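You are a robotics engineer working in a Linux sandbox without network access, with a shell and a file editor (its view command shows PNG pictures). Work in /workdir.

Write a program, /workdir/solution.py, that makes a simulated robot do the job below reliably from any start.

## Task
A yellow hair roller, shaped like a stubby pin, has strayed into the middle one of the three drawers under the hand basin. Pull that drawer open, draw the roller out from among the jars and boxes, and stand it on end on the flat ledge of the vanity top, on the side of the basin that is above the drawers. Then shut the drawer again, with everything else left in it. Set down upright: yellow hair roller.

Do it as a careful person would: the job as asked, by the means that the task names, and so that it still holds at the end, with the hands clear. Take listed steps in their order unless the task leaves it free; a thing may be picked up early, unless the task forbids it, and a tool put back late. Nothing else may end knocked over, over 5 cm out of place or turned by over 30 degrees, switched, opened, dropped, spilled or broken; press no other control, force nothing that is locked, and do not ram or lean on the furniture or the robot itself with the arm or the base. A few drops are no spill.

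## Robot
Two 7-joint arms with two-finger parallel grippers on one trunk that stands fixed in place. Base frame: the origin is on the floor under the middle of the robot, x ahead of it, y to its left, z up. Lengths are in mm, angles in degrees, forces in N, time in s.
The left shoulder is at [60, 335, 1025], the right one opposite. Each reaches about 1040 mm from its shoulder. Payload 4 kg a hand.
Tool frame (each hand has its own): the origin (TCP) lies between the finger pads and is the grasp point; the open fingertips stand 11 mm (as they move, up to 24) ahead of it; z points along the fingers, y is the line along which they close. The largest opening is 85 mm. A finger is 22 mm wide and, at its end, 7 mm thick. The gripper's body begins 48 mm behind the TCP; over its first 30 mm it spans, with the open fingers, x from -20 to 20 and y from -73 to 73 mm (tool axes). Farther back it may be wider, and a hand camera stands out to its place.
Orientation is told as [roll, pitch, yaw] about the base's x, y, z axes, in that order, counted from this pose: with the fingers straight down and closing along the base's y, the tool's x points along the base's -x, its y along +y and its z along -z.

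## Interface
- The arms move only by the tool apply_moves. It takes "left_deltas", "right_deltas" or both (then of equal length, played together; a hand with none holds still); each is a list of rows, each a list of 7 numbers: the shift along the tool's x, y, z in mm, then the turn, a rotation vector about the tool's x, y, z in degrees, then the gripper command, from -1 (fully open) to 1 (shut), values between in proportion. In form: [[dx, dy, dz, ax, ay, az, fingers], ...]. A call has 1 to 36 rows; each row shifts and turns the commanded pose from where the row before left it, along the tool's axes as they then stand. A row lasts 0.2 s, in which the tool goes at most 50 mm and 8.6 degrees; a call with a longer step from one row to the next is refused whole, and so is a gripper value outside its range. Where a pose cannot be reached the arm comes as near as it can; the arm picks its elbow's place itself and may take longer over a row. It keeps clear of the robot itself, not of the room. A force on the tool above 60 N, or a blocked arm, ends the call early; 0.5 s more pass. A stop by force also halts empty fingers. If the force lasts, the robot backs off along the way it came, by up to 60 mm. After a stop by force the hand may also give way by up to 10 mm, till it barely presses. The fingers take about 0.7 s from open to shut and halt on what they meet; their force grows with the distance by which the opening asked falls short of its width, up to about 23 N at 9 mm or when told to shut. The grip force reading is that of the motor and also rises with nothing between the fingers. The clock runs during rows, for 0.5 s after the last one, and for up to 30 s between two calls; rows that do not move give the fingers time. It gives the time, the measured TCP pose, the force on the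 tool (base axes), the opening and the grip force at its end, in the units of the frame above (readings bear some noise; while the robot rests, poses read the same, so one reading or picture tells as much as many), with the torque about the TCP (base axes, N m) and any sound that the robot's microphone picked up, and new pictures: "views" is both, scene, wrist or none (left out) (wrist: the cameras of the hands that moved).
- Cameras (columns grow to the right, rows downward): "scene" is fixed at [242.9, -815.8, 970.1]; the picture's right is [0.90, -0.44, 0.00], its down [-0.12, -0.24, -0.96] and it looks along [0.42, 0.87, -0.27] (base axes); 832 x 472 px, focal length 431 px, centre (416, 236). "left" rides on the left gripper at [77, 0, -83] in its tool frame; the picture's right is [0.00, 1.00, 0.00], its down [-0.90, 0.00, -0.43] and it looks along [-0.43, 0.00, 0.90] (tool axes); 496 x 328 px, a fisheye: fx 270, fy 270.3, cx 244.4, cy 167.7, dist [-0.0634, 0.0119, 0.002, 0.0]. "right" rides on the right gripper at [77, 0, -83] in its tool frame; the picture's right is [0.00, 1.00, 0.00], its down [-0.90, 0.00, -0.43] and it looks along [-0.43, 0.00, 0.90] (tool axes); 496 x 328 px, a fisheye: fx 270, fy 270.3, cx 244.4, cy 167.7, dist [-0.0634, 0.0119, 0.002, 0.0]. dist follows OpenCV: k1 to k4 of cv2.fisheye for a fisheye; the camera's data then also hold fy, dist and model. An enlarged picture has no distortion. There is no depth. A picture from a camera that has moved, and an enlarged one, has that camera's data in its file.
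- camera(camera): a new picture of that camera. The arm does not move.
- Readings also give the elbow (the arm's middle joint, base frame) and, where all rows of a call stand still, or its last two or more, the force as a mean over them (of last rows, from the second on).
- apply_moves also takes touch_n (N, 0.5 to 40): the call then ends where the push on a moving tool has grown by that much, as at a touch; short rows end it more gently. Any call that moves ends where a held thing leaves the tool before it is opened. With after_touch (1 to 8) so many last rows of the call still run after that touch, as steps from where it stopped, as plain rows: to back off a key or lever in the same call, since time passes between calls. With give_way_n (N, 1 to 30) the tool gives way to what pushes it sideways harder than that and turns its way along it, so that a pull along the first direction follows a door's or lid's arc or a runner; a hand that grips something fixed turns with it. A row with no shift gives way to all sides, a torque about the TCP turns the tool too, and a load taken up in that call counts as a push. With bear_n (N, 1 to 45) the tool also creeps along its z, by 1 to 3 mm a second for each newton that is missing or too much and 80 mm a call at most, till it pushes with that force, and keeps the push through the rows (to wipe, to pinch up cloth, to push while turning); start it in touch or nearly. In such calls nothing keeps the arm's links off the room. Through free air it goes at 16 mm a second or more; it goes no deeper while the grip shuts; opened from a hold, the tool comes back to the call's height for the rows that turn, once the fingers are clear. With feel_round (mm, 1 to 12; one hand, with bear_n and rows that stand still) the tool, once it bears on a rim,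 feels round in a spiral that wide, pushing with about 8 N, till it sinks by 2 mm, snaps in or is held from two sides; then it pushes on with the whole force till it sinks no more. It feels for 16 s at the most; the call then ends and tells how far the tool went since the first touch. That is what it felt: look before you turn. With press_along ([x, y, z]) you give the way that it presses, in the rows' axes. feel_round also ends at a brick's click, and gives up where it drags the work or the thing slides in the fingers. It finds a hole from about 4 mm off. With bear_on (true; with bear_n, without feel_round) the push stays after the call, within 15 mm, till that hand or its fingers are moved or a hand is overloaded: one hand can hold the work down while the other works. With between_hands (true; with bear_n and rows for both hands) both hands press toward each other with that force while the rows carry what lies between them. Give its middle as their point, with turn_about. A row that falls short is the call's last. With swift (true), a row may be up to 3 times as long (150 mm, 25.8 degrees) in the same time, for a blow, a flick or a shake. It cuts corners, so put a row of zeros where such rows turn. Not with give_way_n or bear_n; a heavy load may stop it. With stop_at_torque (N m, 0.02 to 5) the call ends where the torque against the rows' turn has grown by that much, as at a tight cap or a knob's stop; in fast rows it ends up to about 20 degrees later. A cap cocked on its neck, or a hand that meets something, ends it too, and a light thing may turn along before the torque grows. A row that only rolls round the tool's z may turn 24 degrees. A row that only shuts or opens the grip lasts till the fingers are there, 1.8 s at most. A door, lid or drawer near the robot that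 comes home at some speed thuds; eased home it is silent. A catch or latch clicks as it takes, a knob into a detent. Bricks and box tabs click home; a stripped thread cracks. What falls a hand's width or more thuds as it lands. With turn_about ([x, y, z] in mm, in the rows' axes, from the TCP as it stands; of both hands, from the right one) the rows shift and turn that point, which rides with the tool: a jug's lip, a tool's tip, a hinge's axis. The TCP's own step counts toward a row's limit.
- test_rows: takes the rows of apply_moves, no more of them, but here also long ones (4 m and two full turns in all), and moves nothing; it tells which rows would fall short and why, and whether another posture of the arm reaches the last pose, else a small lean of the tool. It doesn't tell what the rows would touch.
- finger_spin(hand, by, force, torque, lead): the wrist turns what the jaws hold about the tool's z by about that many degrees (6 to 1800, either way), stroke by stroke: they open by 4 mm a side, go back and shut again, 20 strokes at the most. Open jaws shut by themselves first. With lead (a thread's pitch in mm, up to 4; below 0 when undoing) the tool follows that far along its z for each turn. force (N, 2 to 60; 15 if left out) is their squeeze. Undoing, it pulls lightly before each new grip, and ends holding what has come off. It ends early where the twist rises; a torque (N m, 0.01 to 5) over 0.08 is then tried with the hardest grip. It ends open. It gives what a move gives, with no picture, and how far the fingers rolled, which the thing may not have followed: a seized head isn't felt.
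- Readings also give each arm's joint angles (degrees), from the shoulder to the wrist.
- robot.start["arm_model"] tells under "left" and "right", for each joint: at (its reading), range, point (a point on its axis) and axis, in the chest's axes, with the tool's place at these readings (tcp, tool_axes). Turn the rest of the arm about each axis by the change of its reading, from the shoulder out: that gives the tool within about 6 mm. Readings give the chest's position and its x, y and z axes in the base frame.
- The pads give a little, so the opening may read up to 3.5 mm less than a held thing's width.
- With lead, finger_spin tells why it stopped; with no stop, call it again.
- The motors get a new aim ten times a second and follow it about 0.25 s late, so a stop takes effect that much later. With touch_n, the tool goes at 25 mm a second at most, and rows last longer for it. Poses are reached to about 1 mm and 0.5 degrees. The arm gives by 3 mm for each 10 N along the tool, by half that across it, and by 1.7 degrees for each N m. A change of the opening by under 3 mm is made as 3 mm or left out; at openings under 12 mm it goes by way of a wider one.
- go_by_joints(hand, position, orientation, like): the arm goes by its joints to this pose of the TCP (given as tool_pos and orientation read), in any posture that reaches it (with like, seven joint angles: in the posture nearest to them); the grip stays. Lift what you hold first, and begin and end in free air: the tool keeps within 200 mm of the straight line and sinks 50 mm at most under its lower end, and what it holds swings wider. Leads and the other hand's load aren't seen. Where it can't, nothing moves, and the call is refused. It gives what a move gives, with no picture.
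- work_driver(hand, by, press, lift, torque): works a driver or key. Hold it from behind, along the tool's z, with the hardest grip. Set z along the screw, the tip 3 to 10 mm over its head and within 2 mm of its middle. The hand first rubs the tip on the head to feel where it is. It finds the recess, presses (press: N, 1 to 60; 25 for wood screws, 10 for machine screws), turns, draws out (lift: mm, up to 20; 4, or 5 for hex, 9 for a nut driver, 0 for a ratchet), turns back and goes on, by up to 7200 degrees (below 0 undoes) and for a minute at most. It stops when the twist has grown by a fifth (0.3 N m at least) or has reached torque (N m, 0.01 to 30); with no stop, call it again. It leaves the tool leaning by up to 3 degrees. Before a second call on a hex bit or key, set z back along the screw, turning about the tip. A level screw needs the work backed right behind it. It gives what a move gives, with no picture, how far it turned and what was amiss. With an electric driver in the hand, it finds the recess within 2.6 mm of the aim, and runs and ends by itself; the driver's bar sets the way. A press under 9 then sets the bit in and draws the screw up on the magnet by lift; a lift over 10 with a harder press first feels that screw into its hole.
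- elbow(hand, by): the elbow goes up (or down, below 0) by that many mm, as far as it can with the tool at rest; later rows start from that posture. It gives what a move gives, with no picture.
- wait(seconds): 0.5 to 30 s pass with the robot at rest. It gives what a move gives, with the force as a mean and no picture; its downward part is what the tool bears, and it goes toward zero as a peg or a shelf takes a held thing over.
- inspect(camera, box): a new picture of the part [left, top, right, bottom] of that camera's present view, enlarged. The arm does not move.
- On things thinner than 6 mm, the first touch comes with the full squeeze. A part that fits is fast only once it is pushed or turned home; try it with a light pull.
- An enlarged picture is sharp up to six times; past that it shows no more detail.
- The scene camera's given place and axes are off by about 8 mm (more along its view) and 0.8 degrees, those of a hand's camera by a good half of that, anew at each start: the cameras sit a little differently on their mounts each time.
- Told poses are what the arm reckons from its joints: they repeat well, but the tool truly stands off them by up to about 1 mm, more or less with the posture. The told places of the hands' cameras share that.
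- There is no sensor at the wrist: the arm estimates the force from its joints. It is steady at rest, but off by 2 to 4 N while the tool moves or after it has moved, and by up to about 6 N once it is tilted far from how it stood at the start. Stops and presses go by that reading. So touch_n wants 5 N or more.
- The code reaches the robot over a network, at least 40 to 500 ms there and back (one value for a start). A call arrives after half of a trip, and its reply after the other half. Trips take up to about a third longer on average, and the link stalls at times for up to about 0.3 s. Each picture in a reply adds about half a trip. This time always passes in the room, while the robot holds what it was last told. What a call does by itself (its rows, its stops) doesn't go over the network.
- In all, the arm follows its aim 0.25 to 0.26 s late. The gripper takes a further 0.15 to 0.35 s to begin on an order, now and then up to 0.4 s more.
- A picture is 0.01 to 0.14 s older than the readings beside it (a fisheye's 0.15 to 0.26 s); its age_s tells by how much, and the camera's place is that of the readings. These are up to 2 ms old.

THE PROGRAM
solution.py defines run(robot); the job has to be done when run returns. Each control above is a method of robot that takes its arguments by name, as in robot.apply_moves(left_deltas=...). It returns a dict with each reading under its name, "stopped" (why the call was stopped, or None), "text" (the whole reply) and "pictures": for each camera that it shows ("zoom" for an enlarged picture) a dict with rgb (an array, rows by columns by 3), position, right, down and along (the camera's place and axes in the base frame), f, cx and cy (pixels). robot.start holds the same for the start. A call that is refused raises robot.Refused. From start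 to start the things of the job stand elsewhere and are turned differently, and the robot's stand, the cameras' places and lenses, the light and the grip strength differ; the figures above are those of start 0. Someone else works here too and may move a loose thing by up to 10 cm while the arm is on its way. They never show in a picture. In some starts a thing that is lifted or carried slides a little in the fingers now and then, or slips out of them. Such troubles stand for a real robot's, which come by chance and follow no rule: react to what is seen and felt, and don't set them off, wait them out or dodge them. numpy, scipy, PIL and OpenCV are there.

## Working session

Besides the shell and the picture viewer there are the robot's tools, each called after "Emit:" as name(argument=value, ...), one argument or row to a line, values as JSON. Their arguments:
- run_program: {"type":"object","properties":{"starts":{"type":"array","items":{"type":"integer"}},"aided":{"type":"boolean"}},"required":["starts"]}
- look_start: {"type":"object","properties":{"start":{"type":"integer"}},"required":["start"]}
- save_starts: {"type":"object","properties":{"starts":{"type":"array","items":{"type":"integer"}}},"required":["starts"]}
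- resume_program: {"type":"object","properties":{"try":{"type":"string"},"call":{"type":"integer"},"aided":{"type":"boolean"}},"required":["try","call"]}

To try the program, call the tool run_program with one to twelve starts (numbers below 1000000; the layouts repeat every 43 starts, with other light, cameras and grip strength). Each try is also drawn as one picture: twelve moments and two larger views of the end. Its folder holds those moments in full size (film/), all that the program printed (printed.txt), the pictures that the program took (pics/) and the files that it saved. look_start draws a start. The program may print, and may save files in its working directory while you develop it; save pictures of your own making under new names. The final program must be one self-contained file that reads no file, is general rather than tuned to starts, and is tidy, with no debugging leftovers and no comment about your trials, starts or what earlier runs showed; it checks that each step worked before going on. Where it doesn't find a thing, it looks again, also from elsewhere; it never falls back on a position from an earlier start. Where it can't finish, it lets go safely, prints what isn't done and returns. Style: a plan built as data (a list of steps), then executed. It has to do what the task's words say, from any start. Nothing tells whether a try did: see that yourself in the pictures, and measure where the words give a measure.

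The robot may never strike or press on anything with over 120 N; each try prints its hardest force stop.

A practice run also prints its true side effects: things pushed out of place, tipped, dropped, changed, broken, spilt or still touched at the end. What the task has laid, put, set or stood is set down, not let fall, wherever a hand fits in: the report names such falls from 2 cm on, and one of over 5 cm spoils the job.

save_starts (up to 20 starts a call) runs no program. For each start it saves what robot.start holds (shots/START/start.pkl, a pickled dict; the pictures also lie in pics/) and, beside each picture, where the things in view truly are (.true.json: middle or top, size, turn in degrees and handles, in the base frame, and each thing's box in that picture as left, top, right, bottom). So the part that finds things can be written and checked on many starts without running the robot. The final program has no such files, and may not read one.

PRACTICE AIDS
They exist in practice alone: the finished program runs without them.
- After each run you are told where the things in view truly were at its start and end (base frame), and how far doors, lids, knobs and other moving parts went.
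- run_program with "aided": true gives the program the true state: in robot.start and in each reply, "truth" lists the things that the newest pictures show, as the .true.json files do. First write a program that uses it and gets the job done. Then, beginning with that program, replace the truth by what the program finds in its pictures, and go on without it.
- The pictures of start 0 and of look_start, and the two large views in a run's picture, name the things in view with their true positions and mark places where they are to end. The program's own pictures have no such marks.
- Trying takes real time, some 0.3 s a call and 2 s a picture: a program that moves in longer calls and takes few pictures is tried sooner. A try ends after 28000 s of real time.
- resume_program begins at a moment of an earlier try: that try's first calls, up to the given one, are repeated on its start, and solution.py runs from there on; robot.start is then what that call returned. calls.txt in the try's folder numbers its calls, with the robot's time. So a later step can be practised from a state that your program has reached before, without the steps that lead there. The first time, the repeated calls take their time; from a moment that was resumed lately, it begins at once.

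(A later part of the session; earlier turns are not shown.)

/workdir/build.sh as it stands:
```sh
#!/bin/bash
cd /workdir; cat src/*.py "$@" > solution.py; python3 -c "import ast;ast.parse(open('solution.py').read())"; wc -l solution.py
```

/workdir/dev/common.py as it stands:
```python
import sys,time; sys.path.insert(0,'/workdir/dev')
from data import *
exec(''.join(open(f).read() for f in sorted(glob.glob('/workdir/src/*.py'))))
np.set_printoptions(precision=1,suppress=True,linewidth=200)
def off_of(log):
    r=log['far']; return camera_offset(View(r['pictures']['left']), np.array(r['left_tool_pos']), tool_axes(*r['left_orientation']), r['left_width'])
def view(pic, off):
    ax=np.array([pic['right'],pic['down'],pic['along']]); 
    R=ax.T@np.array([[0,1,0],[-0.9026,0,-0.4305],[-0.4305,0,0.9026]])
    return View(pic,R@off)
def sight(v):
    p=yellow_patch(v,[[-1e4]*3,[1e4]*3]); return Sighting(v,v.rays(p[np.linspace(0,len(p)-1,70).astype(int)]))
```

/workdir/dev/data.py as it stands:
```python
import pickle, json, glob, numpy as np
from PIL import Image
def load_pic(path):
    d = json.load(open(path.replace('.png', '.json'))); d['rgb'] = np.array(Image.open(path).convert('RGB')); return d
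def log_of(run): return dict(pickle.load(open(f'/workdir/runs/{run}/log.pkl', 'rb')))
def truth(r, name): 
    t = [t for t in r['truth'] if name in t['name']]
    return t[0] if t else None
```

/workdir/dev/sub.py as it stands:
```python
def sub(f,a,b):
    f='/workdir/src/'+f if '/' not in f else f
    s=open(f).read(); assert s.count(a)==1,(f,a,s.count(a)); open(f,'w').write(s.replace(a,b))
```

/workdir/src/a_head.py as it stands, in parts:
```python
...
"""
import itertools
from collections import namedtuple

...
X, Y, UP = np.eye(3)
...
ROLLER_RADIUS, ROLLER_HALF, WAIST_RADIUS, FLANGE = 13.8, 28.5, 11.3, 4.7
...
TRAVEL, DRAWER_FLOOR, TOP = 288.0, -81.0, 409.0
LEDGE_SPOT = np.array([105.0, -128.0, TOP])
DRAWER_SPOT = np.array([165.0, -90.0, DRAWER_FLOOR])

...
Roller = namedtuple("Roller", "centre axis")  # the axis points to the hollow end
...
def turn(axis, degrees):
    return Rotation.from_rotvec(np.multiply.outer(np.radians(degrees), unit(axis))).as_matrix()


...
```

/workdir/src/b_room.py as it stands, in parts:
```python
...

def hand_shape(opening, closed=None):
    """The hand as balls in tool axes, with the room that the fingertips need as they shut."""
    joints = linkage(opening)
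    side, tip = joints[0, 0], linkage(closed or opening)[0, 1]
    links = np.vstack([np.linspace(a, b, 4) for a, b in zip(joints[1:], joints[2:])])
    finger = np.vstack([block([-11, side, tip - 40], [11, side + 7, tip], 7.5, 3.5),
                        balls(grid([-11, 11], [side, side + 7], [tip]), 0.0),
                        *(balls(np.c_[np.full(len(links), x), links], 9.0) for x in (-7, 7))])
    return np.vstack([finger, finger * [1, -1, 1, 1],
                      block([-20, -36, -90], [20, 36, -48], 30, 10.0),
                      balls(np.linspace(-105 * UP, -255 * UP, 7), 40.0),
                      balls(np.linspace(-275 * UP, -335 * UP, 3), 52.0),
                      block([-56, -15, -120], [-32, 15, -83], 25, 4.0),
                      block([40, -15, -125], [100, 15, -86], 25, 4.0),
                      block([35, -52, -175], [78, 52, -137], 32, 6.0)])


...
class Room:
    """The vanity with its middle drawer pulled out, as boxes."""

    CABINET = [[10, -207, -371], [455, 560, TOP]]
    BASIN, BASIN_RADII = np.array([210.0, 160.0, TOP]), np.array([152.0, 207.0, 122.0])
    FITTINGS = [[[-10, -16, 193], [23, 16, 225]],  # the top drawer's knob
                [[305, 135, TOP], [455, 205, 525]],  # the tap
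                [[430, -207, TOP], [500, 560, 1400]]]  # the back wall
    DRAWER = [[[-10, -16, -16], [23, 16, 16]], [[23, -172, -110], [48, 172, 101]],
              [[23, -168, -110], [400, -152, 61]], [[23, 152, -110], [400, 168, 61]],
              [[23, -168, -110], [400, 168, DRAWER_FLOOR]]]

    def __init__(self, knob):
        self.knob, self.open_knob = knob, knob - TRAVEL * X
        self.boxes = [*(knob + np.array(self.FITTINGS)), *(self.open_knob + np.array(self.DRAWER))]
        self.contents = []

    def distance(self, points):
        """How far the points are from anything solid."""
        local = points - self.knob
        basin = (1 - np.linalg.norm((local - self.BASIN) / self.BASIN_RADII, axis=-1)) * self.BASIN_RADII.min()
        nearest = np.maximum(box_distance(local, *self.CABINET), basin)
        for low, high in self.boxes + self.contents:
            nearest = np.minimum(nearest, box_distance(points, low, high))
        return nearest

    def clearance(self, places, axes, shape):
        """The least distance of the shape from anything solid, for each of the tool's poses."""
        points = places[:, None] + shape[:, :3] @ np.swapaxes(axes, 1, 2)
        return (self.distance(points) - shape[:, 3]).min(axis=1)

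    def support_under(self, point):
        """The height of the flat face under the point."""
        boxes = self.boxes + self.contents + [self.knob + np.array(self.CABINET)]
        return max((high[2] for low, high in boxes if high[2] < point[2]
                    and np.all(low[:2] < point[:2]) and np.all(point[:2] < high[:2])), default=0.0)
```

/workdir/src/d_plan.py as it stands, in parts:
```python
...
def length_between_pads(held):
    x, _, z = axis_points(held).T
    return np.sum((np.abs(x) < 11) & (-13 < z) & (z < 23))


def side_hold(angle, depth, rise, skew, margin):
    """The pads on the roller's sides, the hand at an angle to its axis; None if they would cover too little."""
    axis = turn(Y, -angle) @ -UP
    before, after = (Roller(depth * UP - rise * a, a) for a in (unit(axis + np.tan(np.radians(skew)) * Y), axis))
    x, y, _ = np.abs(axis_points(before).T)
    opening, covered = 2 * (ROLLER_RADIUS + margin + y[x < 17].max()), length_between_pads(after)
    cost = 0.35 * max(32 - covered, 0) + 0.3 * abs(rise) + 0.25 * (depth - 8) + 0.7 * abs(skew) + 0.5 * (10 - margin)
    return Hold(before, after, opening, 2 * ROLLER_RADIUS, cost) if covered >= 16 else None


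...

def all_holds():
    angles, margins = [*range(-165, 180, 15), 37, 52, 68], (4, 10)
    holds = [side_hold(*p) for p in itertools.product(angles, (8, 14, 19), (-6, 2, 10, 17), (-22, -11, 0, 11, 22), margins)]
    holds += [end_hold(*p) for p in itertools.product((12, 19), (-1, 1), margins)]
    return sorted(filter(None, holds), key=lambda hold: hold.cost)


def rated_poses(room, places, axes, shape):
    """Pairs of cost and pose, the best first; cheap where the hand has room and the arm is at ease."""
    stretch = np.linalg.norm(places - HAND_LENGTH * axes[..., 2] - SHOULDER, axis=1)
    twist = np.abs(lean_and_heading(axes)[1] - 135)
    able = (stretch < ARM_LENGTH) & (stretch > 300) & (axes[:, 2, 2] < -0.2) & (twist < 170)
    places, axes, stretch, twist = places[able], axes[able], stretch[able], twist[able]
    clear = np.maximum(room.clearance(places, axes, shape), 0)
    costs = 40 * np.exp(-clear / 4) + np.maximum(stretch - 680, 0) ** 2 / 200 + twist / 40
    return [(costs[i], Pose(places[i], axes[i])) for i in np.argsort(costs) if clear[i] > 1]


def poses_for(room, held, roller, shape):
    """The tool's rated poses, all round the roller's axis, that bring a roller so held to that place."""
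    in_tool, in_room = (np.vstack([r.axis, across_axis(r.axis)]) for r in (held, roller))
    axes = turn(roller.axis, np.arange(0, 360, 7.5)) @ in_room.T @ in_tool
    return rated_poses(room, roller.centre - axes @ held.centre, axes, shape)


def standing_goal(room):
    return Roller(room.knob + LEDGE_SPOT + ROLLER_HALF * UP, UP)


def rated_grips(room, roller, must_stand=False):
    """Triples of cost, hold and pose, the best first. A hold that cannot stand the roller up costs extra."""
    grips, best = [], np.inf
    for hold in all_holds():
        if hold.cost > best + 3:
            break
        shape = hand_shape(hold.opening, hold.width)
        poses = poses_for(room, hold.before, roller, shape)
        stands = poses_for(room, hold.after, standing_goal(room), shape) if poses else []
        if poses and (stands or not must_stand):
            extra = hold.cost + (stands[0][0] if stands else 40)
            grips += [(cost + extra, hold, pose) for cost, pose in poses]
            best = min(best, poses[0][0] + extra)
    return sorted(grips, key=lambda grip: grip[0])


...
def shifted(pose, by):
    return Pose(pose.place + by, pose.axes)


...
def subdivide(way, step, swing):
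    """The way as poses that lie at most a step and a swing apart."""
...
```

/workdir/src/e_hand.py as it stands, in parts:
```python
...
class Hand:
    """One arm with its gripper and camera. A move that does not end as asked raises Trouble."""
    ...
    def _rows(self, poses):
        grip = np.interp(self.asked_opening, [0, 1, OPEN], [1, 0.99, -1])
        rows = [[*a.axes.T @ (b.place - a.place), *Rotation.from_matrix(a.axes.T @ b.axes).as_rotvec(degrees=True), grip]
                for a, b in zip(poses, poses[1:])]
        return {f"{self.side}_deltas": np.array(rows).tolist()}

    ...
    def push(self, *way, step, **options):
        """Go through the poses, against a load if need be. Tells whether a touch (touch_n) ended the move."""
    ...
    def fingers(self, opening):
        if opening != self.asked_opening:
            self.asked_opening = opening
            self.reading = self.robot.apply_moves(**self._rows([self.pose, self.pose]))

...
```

```bash
cd /workdir && for r in runs/01[678]_start*; do echo -n "$(basename $r): "; awk '/ apply /{for(i=1;i<=NF;i++) if($i=="w") w=$(i+1); for(i=1;i<=NF;i++) if($i=="t"){t=$(i+1);break}} /STEP carry/{printf "  w%s@%s", w, t} /left the tool; /&&/apply/{printf " DROP@%s", t} /STEP set it down/{printf " ok(w%s)", w}' $r/notes.txt; echo; done
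```

```text
016_start2:   w26.0@52.1 ok(w26.0)
017_start11:   w25.9@55.4 DROP@60.8  w26.7@94.8  w27.5@132.8 DROP@138.2  w26.7@168.2 DROP@171.8  w25.9@201.5 ok(w25.7)  w25.9@244.7 ok(w25.9)
017_start13:   w26.0@70.4 ok(w26.0)
017_start3:   w27.6@55.6 ok(w27.2)
017_start5:   w26.2@66.9 ok(w26.2)
017_start6:   w26.0@116.6 ok(w26.0)
018_start11:   w27.5@55.4 ok(w27.5)
018_start14:   w27.3@60.0 DROP@64.0  w26.0@97.5  w26.0@173.8  w26.0@244.5  w26.0@285.7  w26.0@344.6  w26.0@387.5  w26.0@457.0
018_start15:   w26.9@71.2 ok(w26.9)
018_start16:   w25.9@58.0 DROP@62.8
018_start17:   w26.8@56.7 ok(w26.8)
018_start18:   w27.6@65.2 ok(w27.6)
018_start19:   w27.5@52.9 DROP@54.9  w26.0@80.7 DROP@82.9  w26.0@106.5 DROP@109.0  w25.6@134.2 DROP@136.2  w26.0@160.1 DROP@162.3  w26.0@196.6  w26.0@252.9  w26.0@313.3
018_start20:   w27.6@58.2 ok(w27.6)
018_start21:   w27.2@73.0 ok(w26.0)
018_start22:   w27.9@64.8 DROP@67.7  w26.0@100.1 DROP@105.6  w26.0@138.4  w26.0@181.0  w26.0@239.5  w26.0@296.1  w26.0@349.9  w26.0@406.9
018_start23:   w26.5@63.7 ok(w26.5)
018_start6:   w26.0@57.7 ok(w26.0)
```

```bash
cd /workdir && cat > dev/exp1.py <<'E'

def run(robot):
    hand = Hand(robot, "left"); hand.asked_opening = 47.6
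    hand.push(shifted(hand.pose, -16 * UP), step=8)
    hand.fingers(0)
    print(hand.reading['clock'], hand.reading['left_width'], hand.reading['left_force'])
    for i in range(12):
        r = robot.apply_moves(**hand._rows(subdivide([hand.pose, shifted(hand.pose, 35 * UP)], 15, 7)), views='wrist'); hand.reading = r
        t = [t for t in r['truth'] if 'yellow' in t['name']]
        print(r['clock'], r['left_tool_pos'], r['left_width'], r['left_grip_force'], t and np.round(np.array(t[0]['centre']) - r['left_tool_pos']), r['stopped'])
        if r['stopped']: break
E
./build.sh dev/exp1.py
```

```text
1030 solution.py
```

Emit:
resume_program(
  try="018_start19",
  call=40,
  aided=true,
)

```text
start 19: the program ran to its end; ended at 56 s after 5 calls; force stops 0; side effects: none; picture: runs/020_start19/film.png
truly, at the start (base frame, mm): vanity second drawer middle [863.0, 107.0, 344.0], slid to 0.0 (shut 0.0, open 288.0); vanity top top [931.0, -23.0, 780.0], turned -90.0 degrees
truly, at the end (base frame, mm): vanity second drawer middle [575.0, 107.0, 344.0], slid to 288.0 (shut 0.0, open 288.0); yellow hair roller middle [542.0, 2.0, 318.0], turned 17.0 degrees; vanity top top [931.0, -23.0, 780.0], turned -90.0 degrees; cotton buds middle [574.0, 89.0, 310.0], turned -87.0 degrees; cotton buds middle [501.0, 91.0, 310.0], turned -90.0 degrees; cotton buds middle [646.0, 88.0, 310.0], turned -88.0 degrees; lid middle [506.0, 192.0, 354.0], turned -54.0 degrees; cold cream middle [506.0, 192.0, 324.0], turned -54.0 degrees; sticking plasters middle [752.0, -3.0, 340.0], turned -90.0 degrees; sticking plasters middle [752.0, 93.0, 340.0], turned -90.0 degrees; sticking plasters middle [752.0, 193.0, 340.0], turned -90.0 degrees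; vanity top drawer middle [852.0, 107.0, 541.0], slid to 0.0 (shut 0.0, open 288.0); dental floss middle [902.0, 116.0, 507.0], turned -90.0 degrees; rose soap middle [914.0, 207.0, 510.0], turned -89.0 degrees; vanity lowest drawer middle [863.0, 107.0, 135.0], slid to 0.0 (shut 0.0, open 288.0)
truly, parts that move: vanity second drawer slides from 0 (shut) to 288 (open) mm: 0 at the start, 0 to 288 on the way, 288 at the end; vanity top drawer slides from 0 (shut) to 288 (open) mm: 0 at the start, 0 to 0 on the way, 0 at the end; vanity door turns from 0 (shut) to 92 (open) degrees: 0 at the start, 0 to 0 on the way, 0 at the end; vanity lowest drawer slides from 0 (shut) to 288 (open) mm: 0 at the start, 0 to 0 on the way, 0 at the end
52.8 27.5 [-0.8, -0.4, 2.1]
54.0 [543.2, 9.3, 350.6] 27.5 30.6 [-1. -6.  2.] None
55.1 [543.2, 8.5, 386.4] 27.5 30.0 [-1. -6.  3.] None
56.4 [541.5, 9.2, 420.0] 0.0 23.1 [   0.   -7. -102.] stopped in row 3 (left hand): the held thing left the tool; the commanded pose is now the measured one
```

```bash
cd /workdir && grep -v ' test ' runs/018_start16/notes.txt | tail -12 | sed 's/array//g' | cut -c1-210; grep -c ' test ' runs/018_start{14,16,19,22}/notes.txt; grep ' test ' runs/018_start19/notes.txt | sed 's/^ *[0-9]* test//' | cut -c1-100 | sort | uniq -c | sort -rn | head -5; grep -B3 -A12 'nudge' runs/018_start16/notes.txt | grep -B4 nudge | grep apply | head -8 | cut -c1-150; cat dev/test_map.py | head -20
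```

```text
   locate_roller ('c[540.9 -98.6 303.8] a[-64  76   0]', 'rel', [132.0, -105.0, -67.0], 'misfit 0.30', 3, 'TRUE', ([540.0, -101.0, 303.0], 'tilt', 90, 'yaw', 41.0)) cpu 1.0
STEP grasp the roller
    196 apply 10 t 319.3 [523.1, -74.5, 391.3] [3.1, 15.0, 141.8] F [4.3, 0.5, 3.5] w 85.3 J [ 42  96   4  63 -43   9  38] 
    197 apply 1 t 320.2 [522.2, -73.7, 390.9] [3.1, 14.4, 142.4] F [5.6, 0.3, 4.1] w 85.3 J [ 42  96   5  62 -44  10  37] 
    198 apply 1 t 321.7 [518.5, -73.7, 388.4] [2.7, 13.8, 141.9] F [5.6, -1.8, -0.1] w 42.4 J [ 43  96   6  62 -44  11  36] 
   hover_over_roller ('hold', 'c[ 9.5  1.9 21.5] a[-95 -19 -25]', 'open 42 cost 19.9', 'clear', ([2.6])) cpu 3.4
   fit c[540.7 -99.5 303.8] a[-64  77   0] shift [-0.3 -0.9  0. ] misfit 0.35 TRUE ([540.0, -101.0, 303.0], 'tilt', 90, 'yaw', 41.0)
    201 apply 1 t 323.1 [521.0, -77.4, 375.5] [3.1, 14.4, 141.8] F [1.4, 1.0, 1.9] w 42.4 J [ 43  98   6  59 -44  11  36] 
    202 apply 14 t 324.4 [521.5, -77.1, 372.0] [3.2, 14.3, 141.7] F [1.2, 0.2, 0.0] w 42.4 J [ 43  99   6  59 -44  11  36] stopped in row 3 (left hand): the force on the tool changed by as much as was asked; th
    203 apply 5 t 326.1 [510.0, -63.4, 439.2] [3.1, 14.6, 141.8] F [-0.2, -1.1, 0.6] w 42.4 J [ 40  88   0  73 -41   5  39] 
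FAILED grasp the roller : the fingers did not get round the roller
STEP let go
runs/018_start14/notes.txt:0
runs/018_start16/notes.txt:0
runs/018_start19/notes.txt:0
runs/018_start22/notes.txt:0
    63 apply 14 t 92.8 [509.2, -89.6, 339.4] [14.8, -16.3, -151.0] F [1.5, 0.0, 0.1] w 0.0 J [ 28 110 -14  36 -16  32 -40] stopped in row 13 (left han
    64 apply 13 t 96.2 [543.1, -81.9, 336.5] [14.8, -16.3, -151.0] F [1.0, -0.5, -0.2] w 0.0 J [ 28 115 -12  22 -16  42 -42] 
    65 apply 3 t 97.6 [543.4, -81.9, 376.6] [14.8, -16.2, -151.0] F [1.6, 0.1, 0.1] w 0.0 J [ 26 107 -13  36 -16  37 -41] 
    81 apply 19 t 125.6 [509.1, -91.1, 369.4] [15.4, -16.5, -151.0] F [1.1, 0.0, 1.3] w 0.0 J [ 29 104  -9  44 -28  30 -34] 
    82 apply 14 t 128.9 [509.1, -89.4, 339.3] [14.6, -16.4, -150.9] F [1.1, 0.7, 1.5] w 0.0 J [ 30 110  -7  36 -27  34 -36] stopped in row 13 (left ha
    83 apply 13 t 132.2 [543.5, -82.3, 337.0] [14.7, -16.4, -150.9] F [0.3, -1.1, 0.8] w 0.0 J [ 29 114  -5  22 -26  43 -39] 
    84 apply 3 t 133.5 [542.5, -81.6, 376.4] [14.7, -16.4, -150.8] F [1.9, 0.8, 0.3] w 0.0 J [ 28 106  -6  36 -26  38 -37] 
    100 apply 19 t 161.8 [509.7, -91.9, 370.0] [14.9, -16.6, -150.7] F [0.5, 0.3, -0.3] w 0.0 J [ 31 104  -4  44 -35  32 -31] 
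import sys,time
exec(open('src/a_head.py').read()+open('src/b_room.py').read()+open('src/d_plan.py').read())
np.set_printoptions(precision=1,suppress=True,linewidth=200)
def room_of(k):
    room=Room(np.array([*k,371.])); o=room.open_knob*[1,1,0]
    for x in (91,164,236): room.contents.append(o+np.array([[x-32,-45,290],[x+32,45,330]]))
    for x in (96,180): room.contents.append(o+np.array([[x-37,67,290],[x+37,141,361]]))
    return room
def show(room,g):
    c,h,p=g; ang=np.degrees(np.arctan2(h.after.axis[0],-h.after.axis[2]))
    lean,head=lean_and_heading(p.axes)
    return 'cost %.0f ang %.0f skew %.0f ctr %s open %d hcost %.1f tilt %.0f head %.0f clear %.1f stretch %.0f'%(c,ang,np.degrees(np.arcsin(h.before.axis[1])),h.after.centre,h.opening,h.cost,np.degrees(np.linalg.norm(lean)),head,room.clearance(p.place[None],p.axes[None],hand_shape(h.opening,h.width))[0],np.linalg.norm(p.place-HAND_LENGTH*p.axes[:,2]-SHOULDER))
if __name__=='__main__':
    print(len(all_holds()),len(hand_shape(50)))
    for k in ((648,7),(748,57),(698,7)):
        room=room_of(k)
        for x,y in ((100,-137),(145,-137),(115,-124),(102,-105),(100,-77),(145,-77),(70,-130)):
            t=time.time(); g=rated_grips(room,Roller(room.open_knob+[x,y,-81+28.5],UP))
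            print(k,x,y,len(g),show(room,g[0]) if g else None,'%.1fs'%(time.time()-t))
```

```bash
cd /workdir && cp -r src src_v2 && cat > dev/e4.py <<'E'
from sub import sub
sub('b_room.py','''    DRAWER = [[[-10, -16, -16], [23, 16, 16]], [[23, -172, -110], [48, 172, 101]],
              [[23, -168, -110], [400, -152, 61]], [[23, 152, -110], [400, 168, 61]],
              [[23, -168, -110], [400, 168, DRAWER_FLOOR]]]
''','''    DRAWER = [[[-10, -16, -16], [23, 16, 16]], [[23, -172, -110], [48, 172, 101]],
              [[23, -168, -110], [400, -152, 61]], [[23, 152, -110], [400, 168, 61]]]
    ROBOT_STAND = np.array([[-200, -500, 720], [165, 500, 900]])
''')
sub('b_room.py','''        self.boxes = [*(knob + np.array(self.FITTINGS)), *(self.open_knob + np.array(self.DRAWER))]
''','''        self.floor = knob[2] + DRAWER_FLOOR
        self.boxes = [*(knob + np.array(self.FITTINGS)), *(self.open_knob + np.array(self.DRAWER)), self.ROBOT_STAND]
''')
sub('b_room.py','"""How far the points are from anything solid."""','"""How far the points are from anything solid but the drawer\'s floor."""')
sub('b_room.py','''        """The least distance of the shape from anything solid, for each of the tool's poses."""
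        points = places[:, None] + shape[:, :3] @ np.swapaxes(axes, 1, 2)
        return (self.distance(points) - shape[:, 3]).min(axis=1)
''','''        """The room round the shape at each of the tool's poses. The floor's height is well known, so less will do there."""
        points = places[:, None] + shape[:, :3] @ np.swapaxes(axes, 1, 2)
        clear = 4 * (points[..., 2] - shape[:, 3] - self.floor).min(axis=1)
        above = clear > -20
        if above.any():
            clear[above] = np.minimum(clear[above], (self.distance(points[above]) - shape[:, 3]).min(axis=1))
        return clear
''')
sub('b_room.py','default=0.0)','default=self.floor)')
sub('b_room.py','''def hand_shape(opening''','''@functools.lru_cache
def hand_shape(opening''')
sub('a_head.py','import itertools\n','import functools\nimport itertools\n')
sub('a_head.py','''LEDGE_SPOT = np.array([105.0, -128.0, TOP])
''','''LEDGE_SPOT, FRONT_LEDGE_SPOT = np.array([[105.0, -128.0, TOP], [72.0, -125.0, TOP]])
''')
sub('d_plan.py','(8, 14, 19)','(8, 12, 15, 19)')
sub('d_plan.py','''opening, covered = 2 * (ROLLER_RADIUS + margin + y[x < 17].max()), length_between_pads(after)''','''opening, covered = 2 * np.ceil(ROLLER_RADIUS + margin + y[x < 17].max()), length_between_pads(after)''')
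sub('d_plan.py','def all_holds():','@functools.lru_cache\ndef all_holds():')
sub('d_plan.py','axes[:, 2, 2] < -0.2','axes[:, 2, 2] < 0.3')
sub('d_plan.py','''def standing_goal(room):
    return Roller(room.knob + LEDGE_SPOT + ROLLER_HALF * UP, UP)
''','''def ways_to_stand(room, held, shape):
    """Triples of cost, pose and goal for standing the roller on the ledge, the best first."""
    goals = [Roller(room.knob + spot + ROLLER_HALF * UP, UP) for spot in (LEDGE_SPOT, FRONT_LEDGE_SPOT)]
    return sorted(((cost + 4 * rank, pose, goal) for rank, goal in enumerate(goals)
                   for cost, pose in poses_for(room, held, goal, shape)), key=lambda option: option[0])
''')
sub('d_plan.py','poses_for(room, hold.after, standing_goal(room), shape) if poses','ways_to_stand(room, hold.after, shape) if poses')
E
cd dev && python3 e4.py && cat > fmap.py <<'E'
from common import *
from multiprocessing import Pool
def room_of(k):
    room=Room(np.array([*k,371.])); o=room.open_knob*[1,1,0]
    for x in (91,164,236): room.contents.append(o+np.array([[x-33,-50,290],[x+33,42,330]]))
    for x in (96,180): room.contents.append(o+np.array([[x-37,55,290],[x+37,136,361]]))
    return room
def fits(room,r):
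    pts=r.centre+np.array([s*28.5*r.axis+t*13.8*np.cross(UP,r.axis) for s in(-1,0,1) for t in(-1,1)])
    return room.distance(pts).min()>-3
def one(a):
    k,x,y,yaw=a; room=room_of(k); r=Roller(room.open_knob+[x,y,-81+13.8],turn(UP,yaw)@X)
    if not fits(room,r): return ' '
    g=rated_grips(room,r)
    if not g: return '.'
    c,h,p=g[0]; st=bool(ways_to_stand(room,h.after,hand_shape(h.opening,h.width)))
    cl=room.clearance(p.place[None],p.axes[None],hand_shape(h.opening,h.width))[0]
    return ('S' if cl>3 else 's') if st else ('E' if h.width>40 else 'L') if cl>3 else ('e' if h.width>40 else 'l')
if __name__=='__main__':
    XS=(80,110,140,170,200,230,260)
    with Pool(2) as p:
        for k in eval(sys.argv[1]):
            t=time.time(); print(k,' '.join('x=%-10d'%x for x in XS))
            for y in eval(sys.argv[2]):
                res=p.map(one,[(k,x,y,yaw) for x in XS for yaw in range(0,360,30)])
                print('y=%-7d'%y,' '.join(''.join(res[i:i+12]) for i in range(0,len(res),12)),'%.0fs'%(time.time()-t),flush=True)
E
python3 - <<'E'
from fmap import *
import cProfile,pstats
cProfile.run("print(one(((698,7),97,-105,130)),len(all_holds()))",'/tmp/p'); pstats.Stats('/tmp/p').sort_stats('cumtime').print_stats(12)
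E
```

```text
. 4138
Mon Dec 28 19:36:39 2026    /tmp/p

         2559192 function calls (2559184 primitive calls) in 2.979 seconds

   Ordered by: cumulative time
   List reduced from 112 to 12 due to restriction <12>

   ncalls  tottime  percall  cumtime  percall filename:lineno(function)
        1    0.000    0.000    2.981    2.981 {built-in method builtins.exec}
        1    0.000    0.000    2.981    2.981 <string>:1(<module>)
        1    0.000    0.000    2.981    2.981 /workdir/dev/fmap.py:11(one)
        1    0.012    0.012    2.980    2.980 <string>:483(rated_grips)
     4138    0.083    0.000    2.622    0.001 <string>:469(poses_for)
     4138    0.153    0.000    1.431    0.000 <string>:458(rated_poses)
    12414    0.015    0.000    1.001    0.000 <string>:471(<genexpr>)
     8276    0.033    0.000    0.925    0.000 <string>:57(across_axis)
     4138    0.112    0.000    0.714    0.000 <string>:139(clearance)
     1069    0.064    0.000    0.564    0.001 <string>:130(distance)
```

```bash
cd /workdir && ls && ls src dev && wc -l src/* && cat build.sh && cat src/a_head.py src/b_room.py
```

```text
build.sh
dev
pics
runs
shots
solution.py
src
src_v2
start0
dev:
brief.sh
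common.py
cur.py
data.py
e1.py
e2.py
e3.py
e4.py
exp1.py
fmap.py
follow.py
geo.py
js.py
kin.py
lib.py
mont.py
out.png
shim.py
sub.py
t1.py
t2.py
t3.py
t4.py
t5.py
t6.py
t7.py
test_k3.py
test_knob.py
test_lying.py
test_map.py
test_roller.py
test_see2.py
test_shape.py
test_yellow.py

src:
a_head.py
b_room.py
c_see.py
d_plan.py
e_hand.py
f_steps.py
   66 src/a_head.py
   88 src/b_room.py
  256 src/c_see.py
  173 src/d_plan.py
   92 src/e_hand.py
  355 src/f_steps.py
 1030 total
#!/bin/bash
cd /workdir; cat src/*.py "$@" > solution.py; python3 -c "import ast;ast.parse(open('solution.py').read())"; wc -l solution.py
"""Take the yellow hair roller out of the vanity's middle drawer and stand it on the ledge.

The left hand does the work, guided by its own camera; the right hand keeps out of its way.
Lengths are in mm, angles in degrees, places in the robot's base frame.
"""
import functools
import itertools
from collections import namedtuple

import cv2
import numpy as np
from scipy.ndimage import map_coordinates
from scipy.optimize import least_squares, minimize
from scipy.spatial.transform import Rotation

X, Y, UP = np.eye(3)

# The left arm: its shoulder, the way from TCP to wrist, and how far the wrist gets from the shoulder.
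SHOULDER, HAND_LENGTH, ARM_LENGTH = np.array([60.0, 335.0, 1025.0]), 309.5, 732.0
OPEN = 85.0

# The roller: a spool with a hollow in its upper end.
ROLLER_RADIUS, ROLLER_HALF, WAIST_RADIUS, FLANGE = 13.8, 28.5, 11.3, 4.7

# The vanity's knobs, and its measures from the middle drawer's knob.
KNOB_RADIUS, KNOB_HEIGHT, KNOB_SPACING = 16.0, 371.0, 209.0
TRAVEL, DRAWER_FLOOR, TOP = 288.0, -81.0, 409.0
LEDGE_SPOT, FRONT_LEDGE_SPOT = np.array([[105.0, -128.0, TOP], [72.0, -125.0, TOP]])
DRAWER_SPOT = np.array([165.0, -90.0, DRAWER_FLOOR])

Pose = namedtuple("Pose", "place axes")
Roller = namedtuple("Roller", "centre axis")  # the axis points to the hollow end


class Trouble(Exception):
    """A step did not work."""


def unit(v):
    v = np.asarray(v, float)
    return v / np.maximum(np.linalg.norm(v, axis=-1, keepdims=True), 1e-9)


def turn(axis, degrees):
    return Rotation.from_rotvec(np.multiply.outer(np.radians(degrees), unit(axis))).as_matrix()


def tool_axes(roll, pitch, yaw):
    """The tool's axes, as columns, for an orientation as the robot tells it."""
    return Rotation.from_euler("xyz", [roll, pitch, yaw], degrees=True).as_matrix() @ np.diag([-1.0, 1.0, -1.0])


def angle_between(a, b):
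    return np.degrees(np.arccos(np.clip(np.sum(unit(a) * unit(b), axis=-1), -1, 1)))


def across_axis(axis):
    """Two directions at right angles to the axis; the first one is level."""
    level = unit(np.cross(UP, axis)) if abs(axis[2]) < 0.999 else unit(np.cross(axis, X))
    return np.array([level, np.cross(axis, level)])


def grid(*values):
    return np.array(list(itertools.product(*values)), float)


# ---------------------------------------------------------------- the hand and the room

def linkage(opening):
    """The y and z of a finger's tip and of its joints, from the pad back to the palm."""
    angle = np.arccos((opening / 2 - 5.7) / 57.5) - np.radians(49.9)
    sin, cos = np.sin(angle), np.cos(angle)
    follower = np.array([opening / 2 + 7.5, 37 * sin + 44 * cos - 77.5])
    driver = [30.6 + 31.5 * cos + 4.1 * sin, 31.5 * sin - 4.1 * cos - 83.5]
    return np.array([follower + [-7.5, 44.5], follower, follower + [18, -6.5], driver, [30.6, -83.5]])


def balls(points, radius):
    return np.c_[points, np.full(len(points), radius)]


def block(low, high, spacing, radius=0.0):
    """Balls that fill a box."""
    spans = [(a + radius, b - radius) for a, b in zip(low, high)]
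    return balls(grid(*(np.linspace(a, b, int(np.ceil((b - a) / spacing)) + 1) for a, b in spans)), radius)


@functools.lru_cache
def hand_shape(opening, closed=None):
    """The hand as balls in tool axes, with the room that the fingertips need as they shut."""
    joints = linkage(opening)
    side, tip = joints[0, 0], linkage(closed or opening)[0, 1]
    links = np.vstack([np.linspace(a, b, 4) for a, b in zip(joints[1:], joints[2:])])
    finger = np.vstack([block([-11, side, tip - 40], [11, side + 7, tip], 7.5, 3.5),
                        balls(grid([-11, 11], [side, side + 7], [tip]), 0.0),
                        *(balls(np.c_[np.full(len(links), x), links], 9.0) for x in (-7, 7))])
    return np.vstack([finger, finger * [1, -1, 1, 1],
                      block([-20, -36, -90], [20, 36, -48], 30, 10.0),
                      balls(np.linspace(-105 * UP, -255 * UP, 7), 40.0),
                      balls(np.linspace(-275 * UP, -335 * UP, 3), 52.0),
                      block([-56, -15, -120], [-32, 15, -83], 25, 4.0),
                      block([40, -15, -125], [100, 15, -86], 25, 4.0),
                      block([35, -52, -175], [78, 52, -137], 32, 6.0)])


def box_distance(points, low, high):
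    x, y, z = (np.maximum(low[i] - points[..., i], points[..., i] - high[i]) for i in range(3))
    outside = np.sqrt(np.maximum(x, 0) ** 2 + np.maximum(y, 0) ** 2 + np.maximum(z, 0) ** 2)
    return outside + np.minimum(np.maximum(np.maximum(x, y), z), 0)


class Room:
    """The vanity with its middle drawer pulled out, as boxes."""

    CABINET = [[10, -207, -371], [455, 560, TOP]]
    BASIN, BASIN_RADII = np.array([210.0, 160.0, TOP]), np.array([152.0, 207.0, 122.0])
    FITTINGS = [[[-10, -16, 193], [23, 16, 225]],  # the top drawer's knob
                [[305, 135, TOP], [455, 205, 525]],  # the tap
                [[430, -207, TOP], [500, 560, 1400]]]  # the back wall
    DRAWER = [[[-10, -16, -16], [23, 16, 16]], [[23, -172, -110], [48, 172, 101]],
              [[23, -168, -110], [400, -152, 61]], [[23, 152, -110], [400, 168, 61]]]
    ROBOT_STAND = np.array([[-200, -500, 720], [165, 500, 900]])

    def __init__(self, knob):
        self.knob, self.open_knob = knob, knob - TRAVEL * X
        self.floor = knob[2] + DRAWER_FLOOR
        self.boxes = [*(knob + np.array(self.FITTINGS)), *(self.open_knob + np.array(self.DRAWER)), self.ROBOT_STAND]
        self.contents = []

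    def distance(self, points):
        """How far the points are from anything solid but the drawer's floor."""
        local = points - self.knob
        basin = (1 - np.linalg.norm((local - self.BASIN) / self.BASIN_RADII, axis=-1)) * self.BASIN_RADII.min()
        nearest = np.maximum(box_distance(local, *self.CABINET), basin)
        for low, high in self.boxes + self.contents:
            nearest = np.minimum(nearest, box_distance(points, low, high))
        return nearest

    def clearance(self, places, axes, shape):
        """The room round the shape at each of the tool's poses. The floor's height is well known, so less will do there."""
        points = places[:, None] + shape[:, :3] @ np.swapaxes(axes, 1, 2)
        clear = 4 * (points[..., 2] - shape[:, 3] - self.floor).min(axis=1)
        above = clear > -20
        if above.any():
            clear[above] = np.minimum(clear[above], (self.distance(points[above]) - shape[:, 3]).min(axis=1))
        return clear

    def support_under(self, point):
        """The height of the flat face under the point."""
        boxes = self.boxes + self.contents + [self.knob + np.array(self.CABINET)]
        return max((high[2] for low, high in boxes if high[2] < point[2]
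                    and np.all(low[:2] < point[:2]) and np.all(point[:2] < high[:2])), default=self.floor)
```

```bash
cd /workdir && cat src/c_see.py
```

```text
# ---------------------------------------------------------------- seeing

class View:
    """A picture with its camera."""

    def __init__(self, picture, correction=0.0):
        self.rgb = cv2.GaussianBlur(picture["rgb"].astype(np.float32), (0, 0), 0.7)
        self.position = np.asarray(picture["position"], float) + correction
        self.axes = np.array([picture[k] for k in ("right", "down", "along")], float)
        self.focal = np.array([picture["f"], picture.get("fy", picture["f"])])
        self.centre = np.array([picture["cx"], picture["cy"]]) - 0.5
        self.dist = picture["dist"] if picture.get("model") == "fisheye" else None

    def _stretch(self, angle):
        return 1 + sum(k * angle ** (2 * i + 2) for i, k in enumerate(self.dist))

    def project(self, points):
        local = (np.asarray(points, float) - self.position) @ self.axes.T
        side, ahead = local[..., :2], local[..., 2:]
        if self.dist is None:
            return self.centre + self.focal * side / np.maximum(ahead, 1e-6)
        angle = np.minimum(np.arctan2(np.linalg.norm(side, axis=-1, keepdims=True), ahead), 1.6)
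        return self.centre + self.focal * unit(side) * angle * self._stretch(angle)

    def rays(self, pixels):
        side = (np.asarray(pixels, float) - self.centre) / self.focal
        size = np.linalg.norm(side, axis=-1, keepdims=True)
        angle = np.arctan(size)
        if self.dist is not None:
            for _ in range(8):
                angle = size / self._stretch(angle)
        return np.concatenate([unit(side) * np.sin(angle), np.cos(angle)], axis=-1) @ self.axes

    def sample(self, channel, points):
        """The channel's values where the points appear; nan outside the picture."""
        pixels = self.project(points)
        return map_coordinates(channel, [pixels[..., 1], pixels[..., 0]], order=1, cval=np.nan)

    def log_grey(self):
        return np.log(self.rgb.mean(axis=2) + 8)

    def warmth(self):
        red, green, blue = np.moveaxis(self.rgb, 2, 0)
        return ((red + green) / 2 - blue) / ((red + green + blue) / 3 + 25)

    def yellowness(self):
        red, green, blue = np.moveaxis(self.rgb, 2, 0)
        return (np.minimum(red, green) - blue - np.abs(red - 1.15 * green) / 2) / (np.maximum(red, green) + 15)

    def has_hue(self, low, high):
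        hue, saturation, _ = np.moveaxis(cv2.cvtColor(self.rgb / 255, cv2.COLOR_RGB2HSV), 2, 0)
        return ((low < hue) & (hue < high) & (saturation > 0.3)).astype(np.float32)


def climb(score, tries, step):
    """The best of the tries, refined, with its score."""
    first = tries[np.argmax(score(tries))]
    simplex = np.vstack([first, first + step * np.eye(len(first))])
    best = minimize(lambda p: -score(p[None])[0], first, method="Nelder-Mead",
                    options=dict(initial_simplex=simplex, xatol=0.05, fatol=1e-5))
    return best.x, -best.fun


def camera_offset(view, tcp, axes, opening):
    """How far the hand camera sits from its told place (tool axes), by the edges of the open pads."""
    along = np.linspace(0.1, 0.9, 12)[:, None]
    tip = linkage(opening)[0, 1]
    edges, outward = [], []
    for y in (-opening / 2, opening / 2):
        corner = np.array([-11.0, y, tip])
        edges += [corner + along * 22 * X, corner - along * 34 * UP]
        outward += [np.tile(UP, (12, 1)), np.tile(-X, (12, 1))]
    edges, outward = np.vstack(edges), np.vstack(outward) * 1.5
    grey = view.log_grey()

    def score(offsets):
        light, dark = (view.sample(grey, tcp + (edges + s * outward - offsets[:, None]) @ axes.T) for s in (1, -1))
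        return np.nan_to_num(np.tanh(light - dark)).mean(axis=1)

    steps = np.arange(-15, 15.1, 1.5)
    offset, contrast = climb(score, grid(steps, steps, steps), 1.0)
    return offset if contrast > 0.15 else None


def knob_contrast(view, warmth, places, height, inner, outer):
    """How much warmer in colour a knob's head at each place would be than the drawer front round it."""
    centres = np.c_[places, np.full(len(places), height)]
    ring = turn(X, np.arange(0, 360, 15)) @ Y
    head, front = (view.sample(warmth, centres[:, None] + radius * ring) for radius in (inner, outer))
    return np.nan_to_num(np.clip(head - front, -0.12, 0.12)).mean(axis=1)


def find_knob_column(view):
    """The middle one of three knobs that stand one above the other, or None."""
    warmth = view.warmth()

    def score(places):
        each = [knob_contrast(view, warmth, places, KNOB_HEIGHT + i * KNOB_SPACING, 7, 30) for i in (-1, 0, 1)]
        return np.mean(each, axis=0) + np.min(each, axis=0)

    place, contrast = climb(score, grid(np.arange(520, 950, 6), np.arange(-300, 450, 5)), 3.0)
    return np.r_[place, KNOB_HEIGHT] if contrast > 0.06 else None


def find_knob(view, guess, within):
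    """The middle of the knob's head, by its outline, at most so far in x from the guess; or None."""
    warmth = view.warmth()

    def score(places):
        return np.mean([knob_contrast(view, warmth, places, KNOB_HEIGHT, KNOB_RADIUS - gap, KNOB_RADIUS + gap)
                        for gap in (1.0, 2.5)], axis=0)

    place, contrast = climb(score, guess[:2] + grid(np.arange(-within, within, 2), np.arange(-24, 25, 2)), 1.5)
    return np.r_[place, KNOB_HEIGHT] if contrast > 0.025 else None


def find_contents(views, room):
    """Boxes round the teal cartons and the blue-lidded jars, whose tops most views show at the same place."""
    xs, ys = np.arange(48, 312, 3), np.arange(-150, 151, 3)
    boxes = []
    for hues, height in (((150, 198), 40), ((202, 240), 71)):
        tops = room.open_knob + grid(xs, ys, [DRAWER_FLOOR + height])
        shown = np.array([view.sample(view.has_hue(*hues), tops) for view in views])
        seen = np.nansum(shown, axis=0) > 0.55 * np.isfinite(shown).sum(axis=0)
        mask = cv2.morphologyEx(seen.reshape(len(xs), -1).astype(np.uint8), cv2.MORPH_CLOSE, np.ones((3, 3), np.uint8))
        count, labels = cv2.connectedComponents(mask)
        patches = [tops[labels.ravel() == label] for label in range(1, count)]
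        boxes += [np.array([p.min(axis=0) - [4, 4, height], p.max(axis=0) + [4, 4, 0]]) for p in patches if len(p) > 40]
    return boxes


# ---------------------------------------------------------------- seeing the roller

Sighting = namedtuple("Sighting", "view rays")  # rays through the roller's outline
GOOD_FIT, FAIR_FIT = 0.4, 0.55


def yellow_patch(view, zone):
    """The outline, in pixels, of the largest yellow patch that may lie in the zone (a box); or None."""
    mask = cv2.morphologyEx((view.yellowness() > 0.28).astype(np.uint8), cv2.MORPH_CLOSE, np.ones((3, 3), np.uint8))
    patches = cv2.findContours(mask, cv2.RETR_EXTERNAL, cv2.CHAIN_APPROX_NONE)[0]
    for patch in sorted(patches, key=cv2.contourArea, reverse=True):
        pixels = patch[:, 0].astype(float)
        sight_line = view.position + np.arange(40, 900, 5)[:, None] * view.rays(pixels.mean(axis=0))
        if cv2.contourArea(patch) > 30 and box_distance(sight_line, *zone).min() < 0:
            return pixels
    return None


def ring_distance(along, across, half, radius):
    along, across = np.abs(along) - half, across - radius
    return np.hypot(np.maximum(along, 0), np.maximum(across, 0)) + np.minimum(np.maximum(along, across), 0)


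def outline_misses(roller, origin, rays):
    """By how much each ray passes the spool (above 0) or cuts into it (below 0)."""
    depths = (rays @ (roller.centre - origin))[:, None] + np.arange(-34, 34.1, 1.0)
    points = origin - roller.centre + depths[..., None] * rays[:, None]
    along = points @ roller.axis
    across = np.sqrt(np.maximum(np.sum(points ** 2, axis=-1) - along ** 2, 0))
    waist = ring_distance(along, across, ROLLER_HALF, WAIST_RADIUS)
    flanges = ring_distance(np.abs(along) - ROLLER_HALF + FLANGE / 2, across, FLANGE / 2, ROLLER_RADIUS)
    return np.minimum(waist, flanges).min(axis=1)


def fit_roller(sightings, guess, shifts, turns=(), stiffness=0.0):
    """The guess, shifted and its axis swung along the given directions till it fits the outlines; and the misfit."""
    shifts, turns = np.reshape(shifts, (-1, 3)), np.reshape(turns, (-1, 3))
    # Each camera may stand a little off its told place, at a price.
    prices = np.repeat([stiffness, 3 * stiffness, 0.7], [len(shifts), len(turns), 3 * len(sightings)])

    def unpack(values):
        shift, swing, slack = np.split(values, [len(shifts), len(shifts) + len(turns)])
        return Roller(guess.centre + shift @ shifts, unit(guess.axis + swing @ turns / ROLLER_HALF)), slack.reshape(-1, 3)

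    def residuals(values):
        roller, slacks = unpack(values)
        misses = np.concatenate([outline_misses(roller, view.position + slack, rays)
                                 for (view, rays), slack in zip(sightings, slacks)])
        # Where something hides a part of the roller, the outline cuts in: that counts for little.
        return np.r_[np.where(misses < 0, 0.8 * np.tanh(misses / 0.8), misses), prices * values]

    def slopes(values):
        return np.transpose([residuals(values + step) for step in 0.2 * np.eye(len(values))] - residuals(values)) / 0.2

    fit = least_squares(residuals, np.zeros(len(prices)), slopes, loss="soft_l1", x_scale=3.0, max_nfev=25)
    return unpack(fit.x)[0], np.sqrt(np.mean(fit.fun ** 2))


def freedoms(roller):
    """The directions in which a roller that stands, lies or leans can shift, and those in which its axis can swing."""
    if abs(roller.axis[2]) > 0.9999:
        return [X, Y], []
    if abs(roller.axis[2]) < 0.0001:
        return [X, Y], across_axis(roller.axis)[:1]
    return np.eye(3), across_axis(roller.axis)


def locate_roller(room, sightings):
    """The roller's pose from its outlines in two or more views, and the misfit."""
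    normals = [np.eye(3) - np.outer(d, d) for d in (unit(rays.mean(axis=0)) for _, rays in sightings)]
    centre = np.linalg.solve(sum(normals), sum(n @ view.position for n, (view, _) in zip(normals, sightings)))
    axes = [UP, *(turn(UP, np.arange(0, 180, 20)) @ X), *(turn(UP, np.arange(0, 360, 30)) @ unit(X + UP))]
    guesses = sorted((Roller(centre, axis) for axis in axes),
                     key=lambda g: sum(np.abs(outline_misses(g, view.position, rays)).mean() for view, rays in sightings))
    roller, misfit = min((fit_roller(sightings, g, np.eye(3), across_axis(g.axis)) for g in guesses[:4]), key=lambda f: f[1])
    for axis, height in ((UP, ROLLER_HALF), (unit(roller.axis * [1, 1, 0]), ROLLER_RADIUS)):
        resting = Roller(np.r_[roller.centre[:2], room.support_under(roller.centre) + height], axis)
        if abs(axis @ roller.axis) > np.cos(np.radians(8)) and abs(resting.centre[2] - roller.centre[2]) < 9:
            roller, misfit = fit_roller(sightings, resting, *freedoms(resting))
    return with_hollow_ahead(roller, sightings), misfit


def locate_in_hand(sighting, pose, opening, held):
    """The pose of a roller that lay so in the fingers and may have slid since, and the misfit."""
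    view, rays = sighting
    # The pads glow yellow beside the roller, so the outline counts only where it is clear of them.
    points = (view.position + np.arange(60, 190, 2)[:, None, None] * rays - pose.place) @ pose.axes
    points[..., 1] = np.abs(points[..., 1])
    rays = rays[box_distance(points, [-11, opening / 2, -60], [11, opening / 2 + 7, linkage(opening)[0, 1]]).min(axis=0) > 1]
    if len(rays) < 10:
        return None, np.inf
    x, y, z = pose.axes.T

    def slid(dx, dz, angle):
        return Roller(pose.place + pose.axes @ held.centre + dx * x + dz * z, turn(y, angle) @ pose.axes @ held.axis)

    def refined(guess):
        return fit_roller([Sighting(view, rays)], guess, [x, z], np.cross(y, guess.axis), stiffness=0.1)

    fit = refined(slid(0, 0, 0))
    if fit[1] > GOOD_FIT:
        steps = np.arange(-36, 37, 6)
        guesses = sorted(itertools.starmap(slid, grid(steps, steps, np.arange(-60, 61, 15))),
                         key=lambda guess: np.abs(outline_misses(guess, view.position, rays)).mean())
        fit = min(fit, *map(refined, guesses[:4]), key=lambda f: f[1])
    return fit


def with_hollow_ahead(roller, sightings):
    """The roller with its axis toward the hollow end, as far as the views show an end."""
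    ring = turn(roller.axis, np.arange(0, 360, 20)) @ across_axis(roller.axis)[0]
    vote = 0.0
    for sighting in sightings:
        view = sighting.view
        toward = unit(view.position - roller.centre)
        end = np.sign(toward @ roller.axis)
        face = fit_roller([sighting], roller, across_axis(toward))[0].centre + end * ROLLER_HALF * roller.axis
        facing = end * roller.axis @ unit(view.position - face)
        if facing > 0.2 and np.mean(view.sample(view.yellowness(), face + 10 * ring) > 0.28) > 0.8:
            rim, *hollow = view.sample(view.log_grey(), face + np.multiply.outer([9.0, 6.5, 5.5, 4.5], ring))
            darker = np.nanmedian(rim - np.min(hollow, axis=0))
            vote += end * facing * (darker - 0.14)
    return Roller(roller.centre, -roller.axis) if vote < 0 else roller
```

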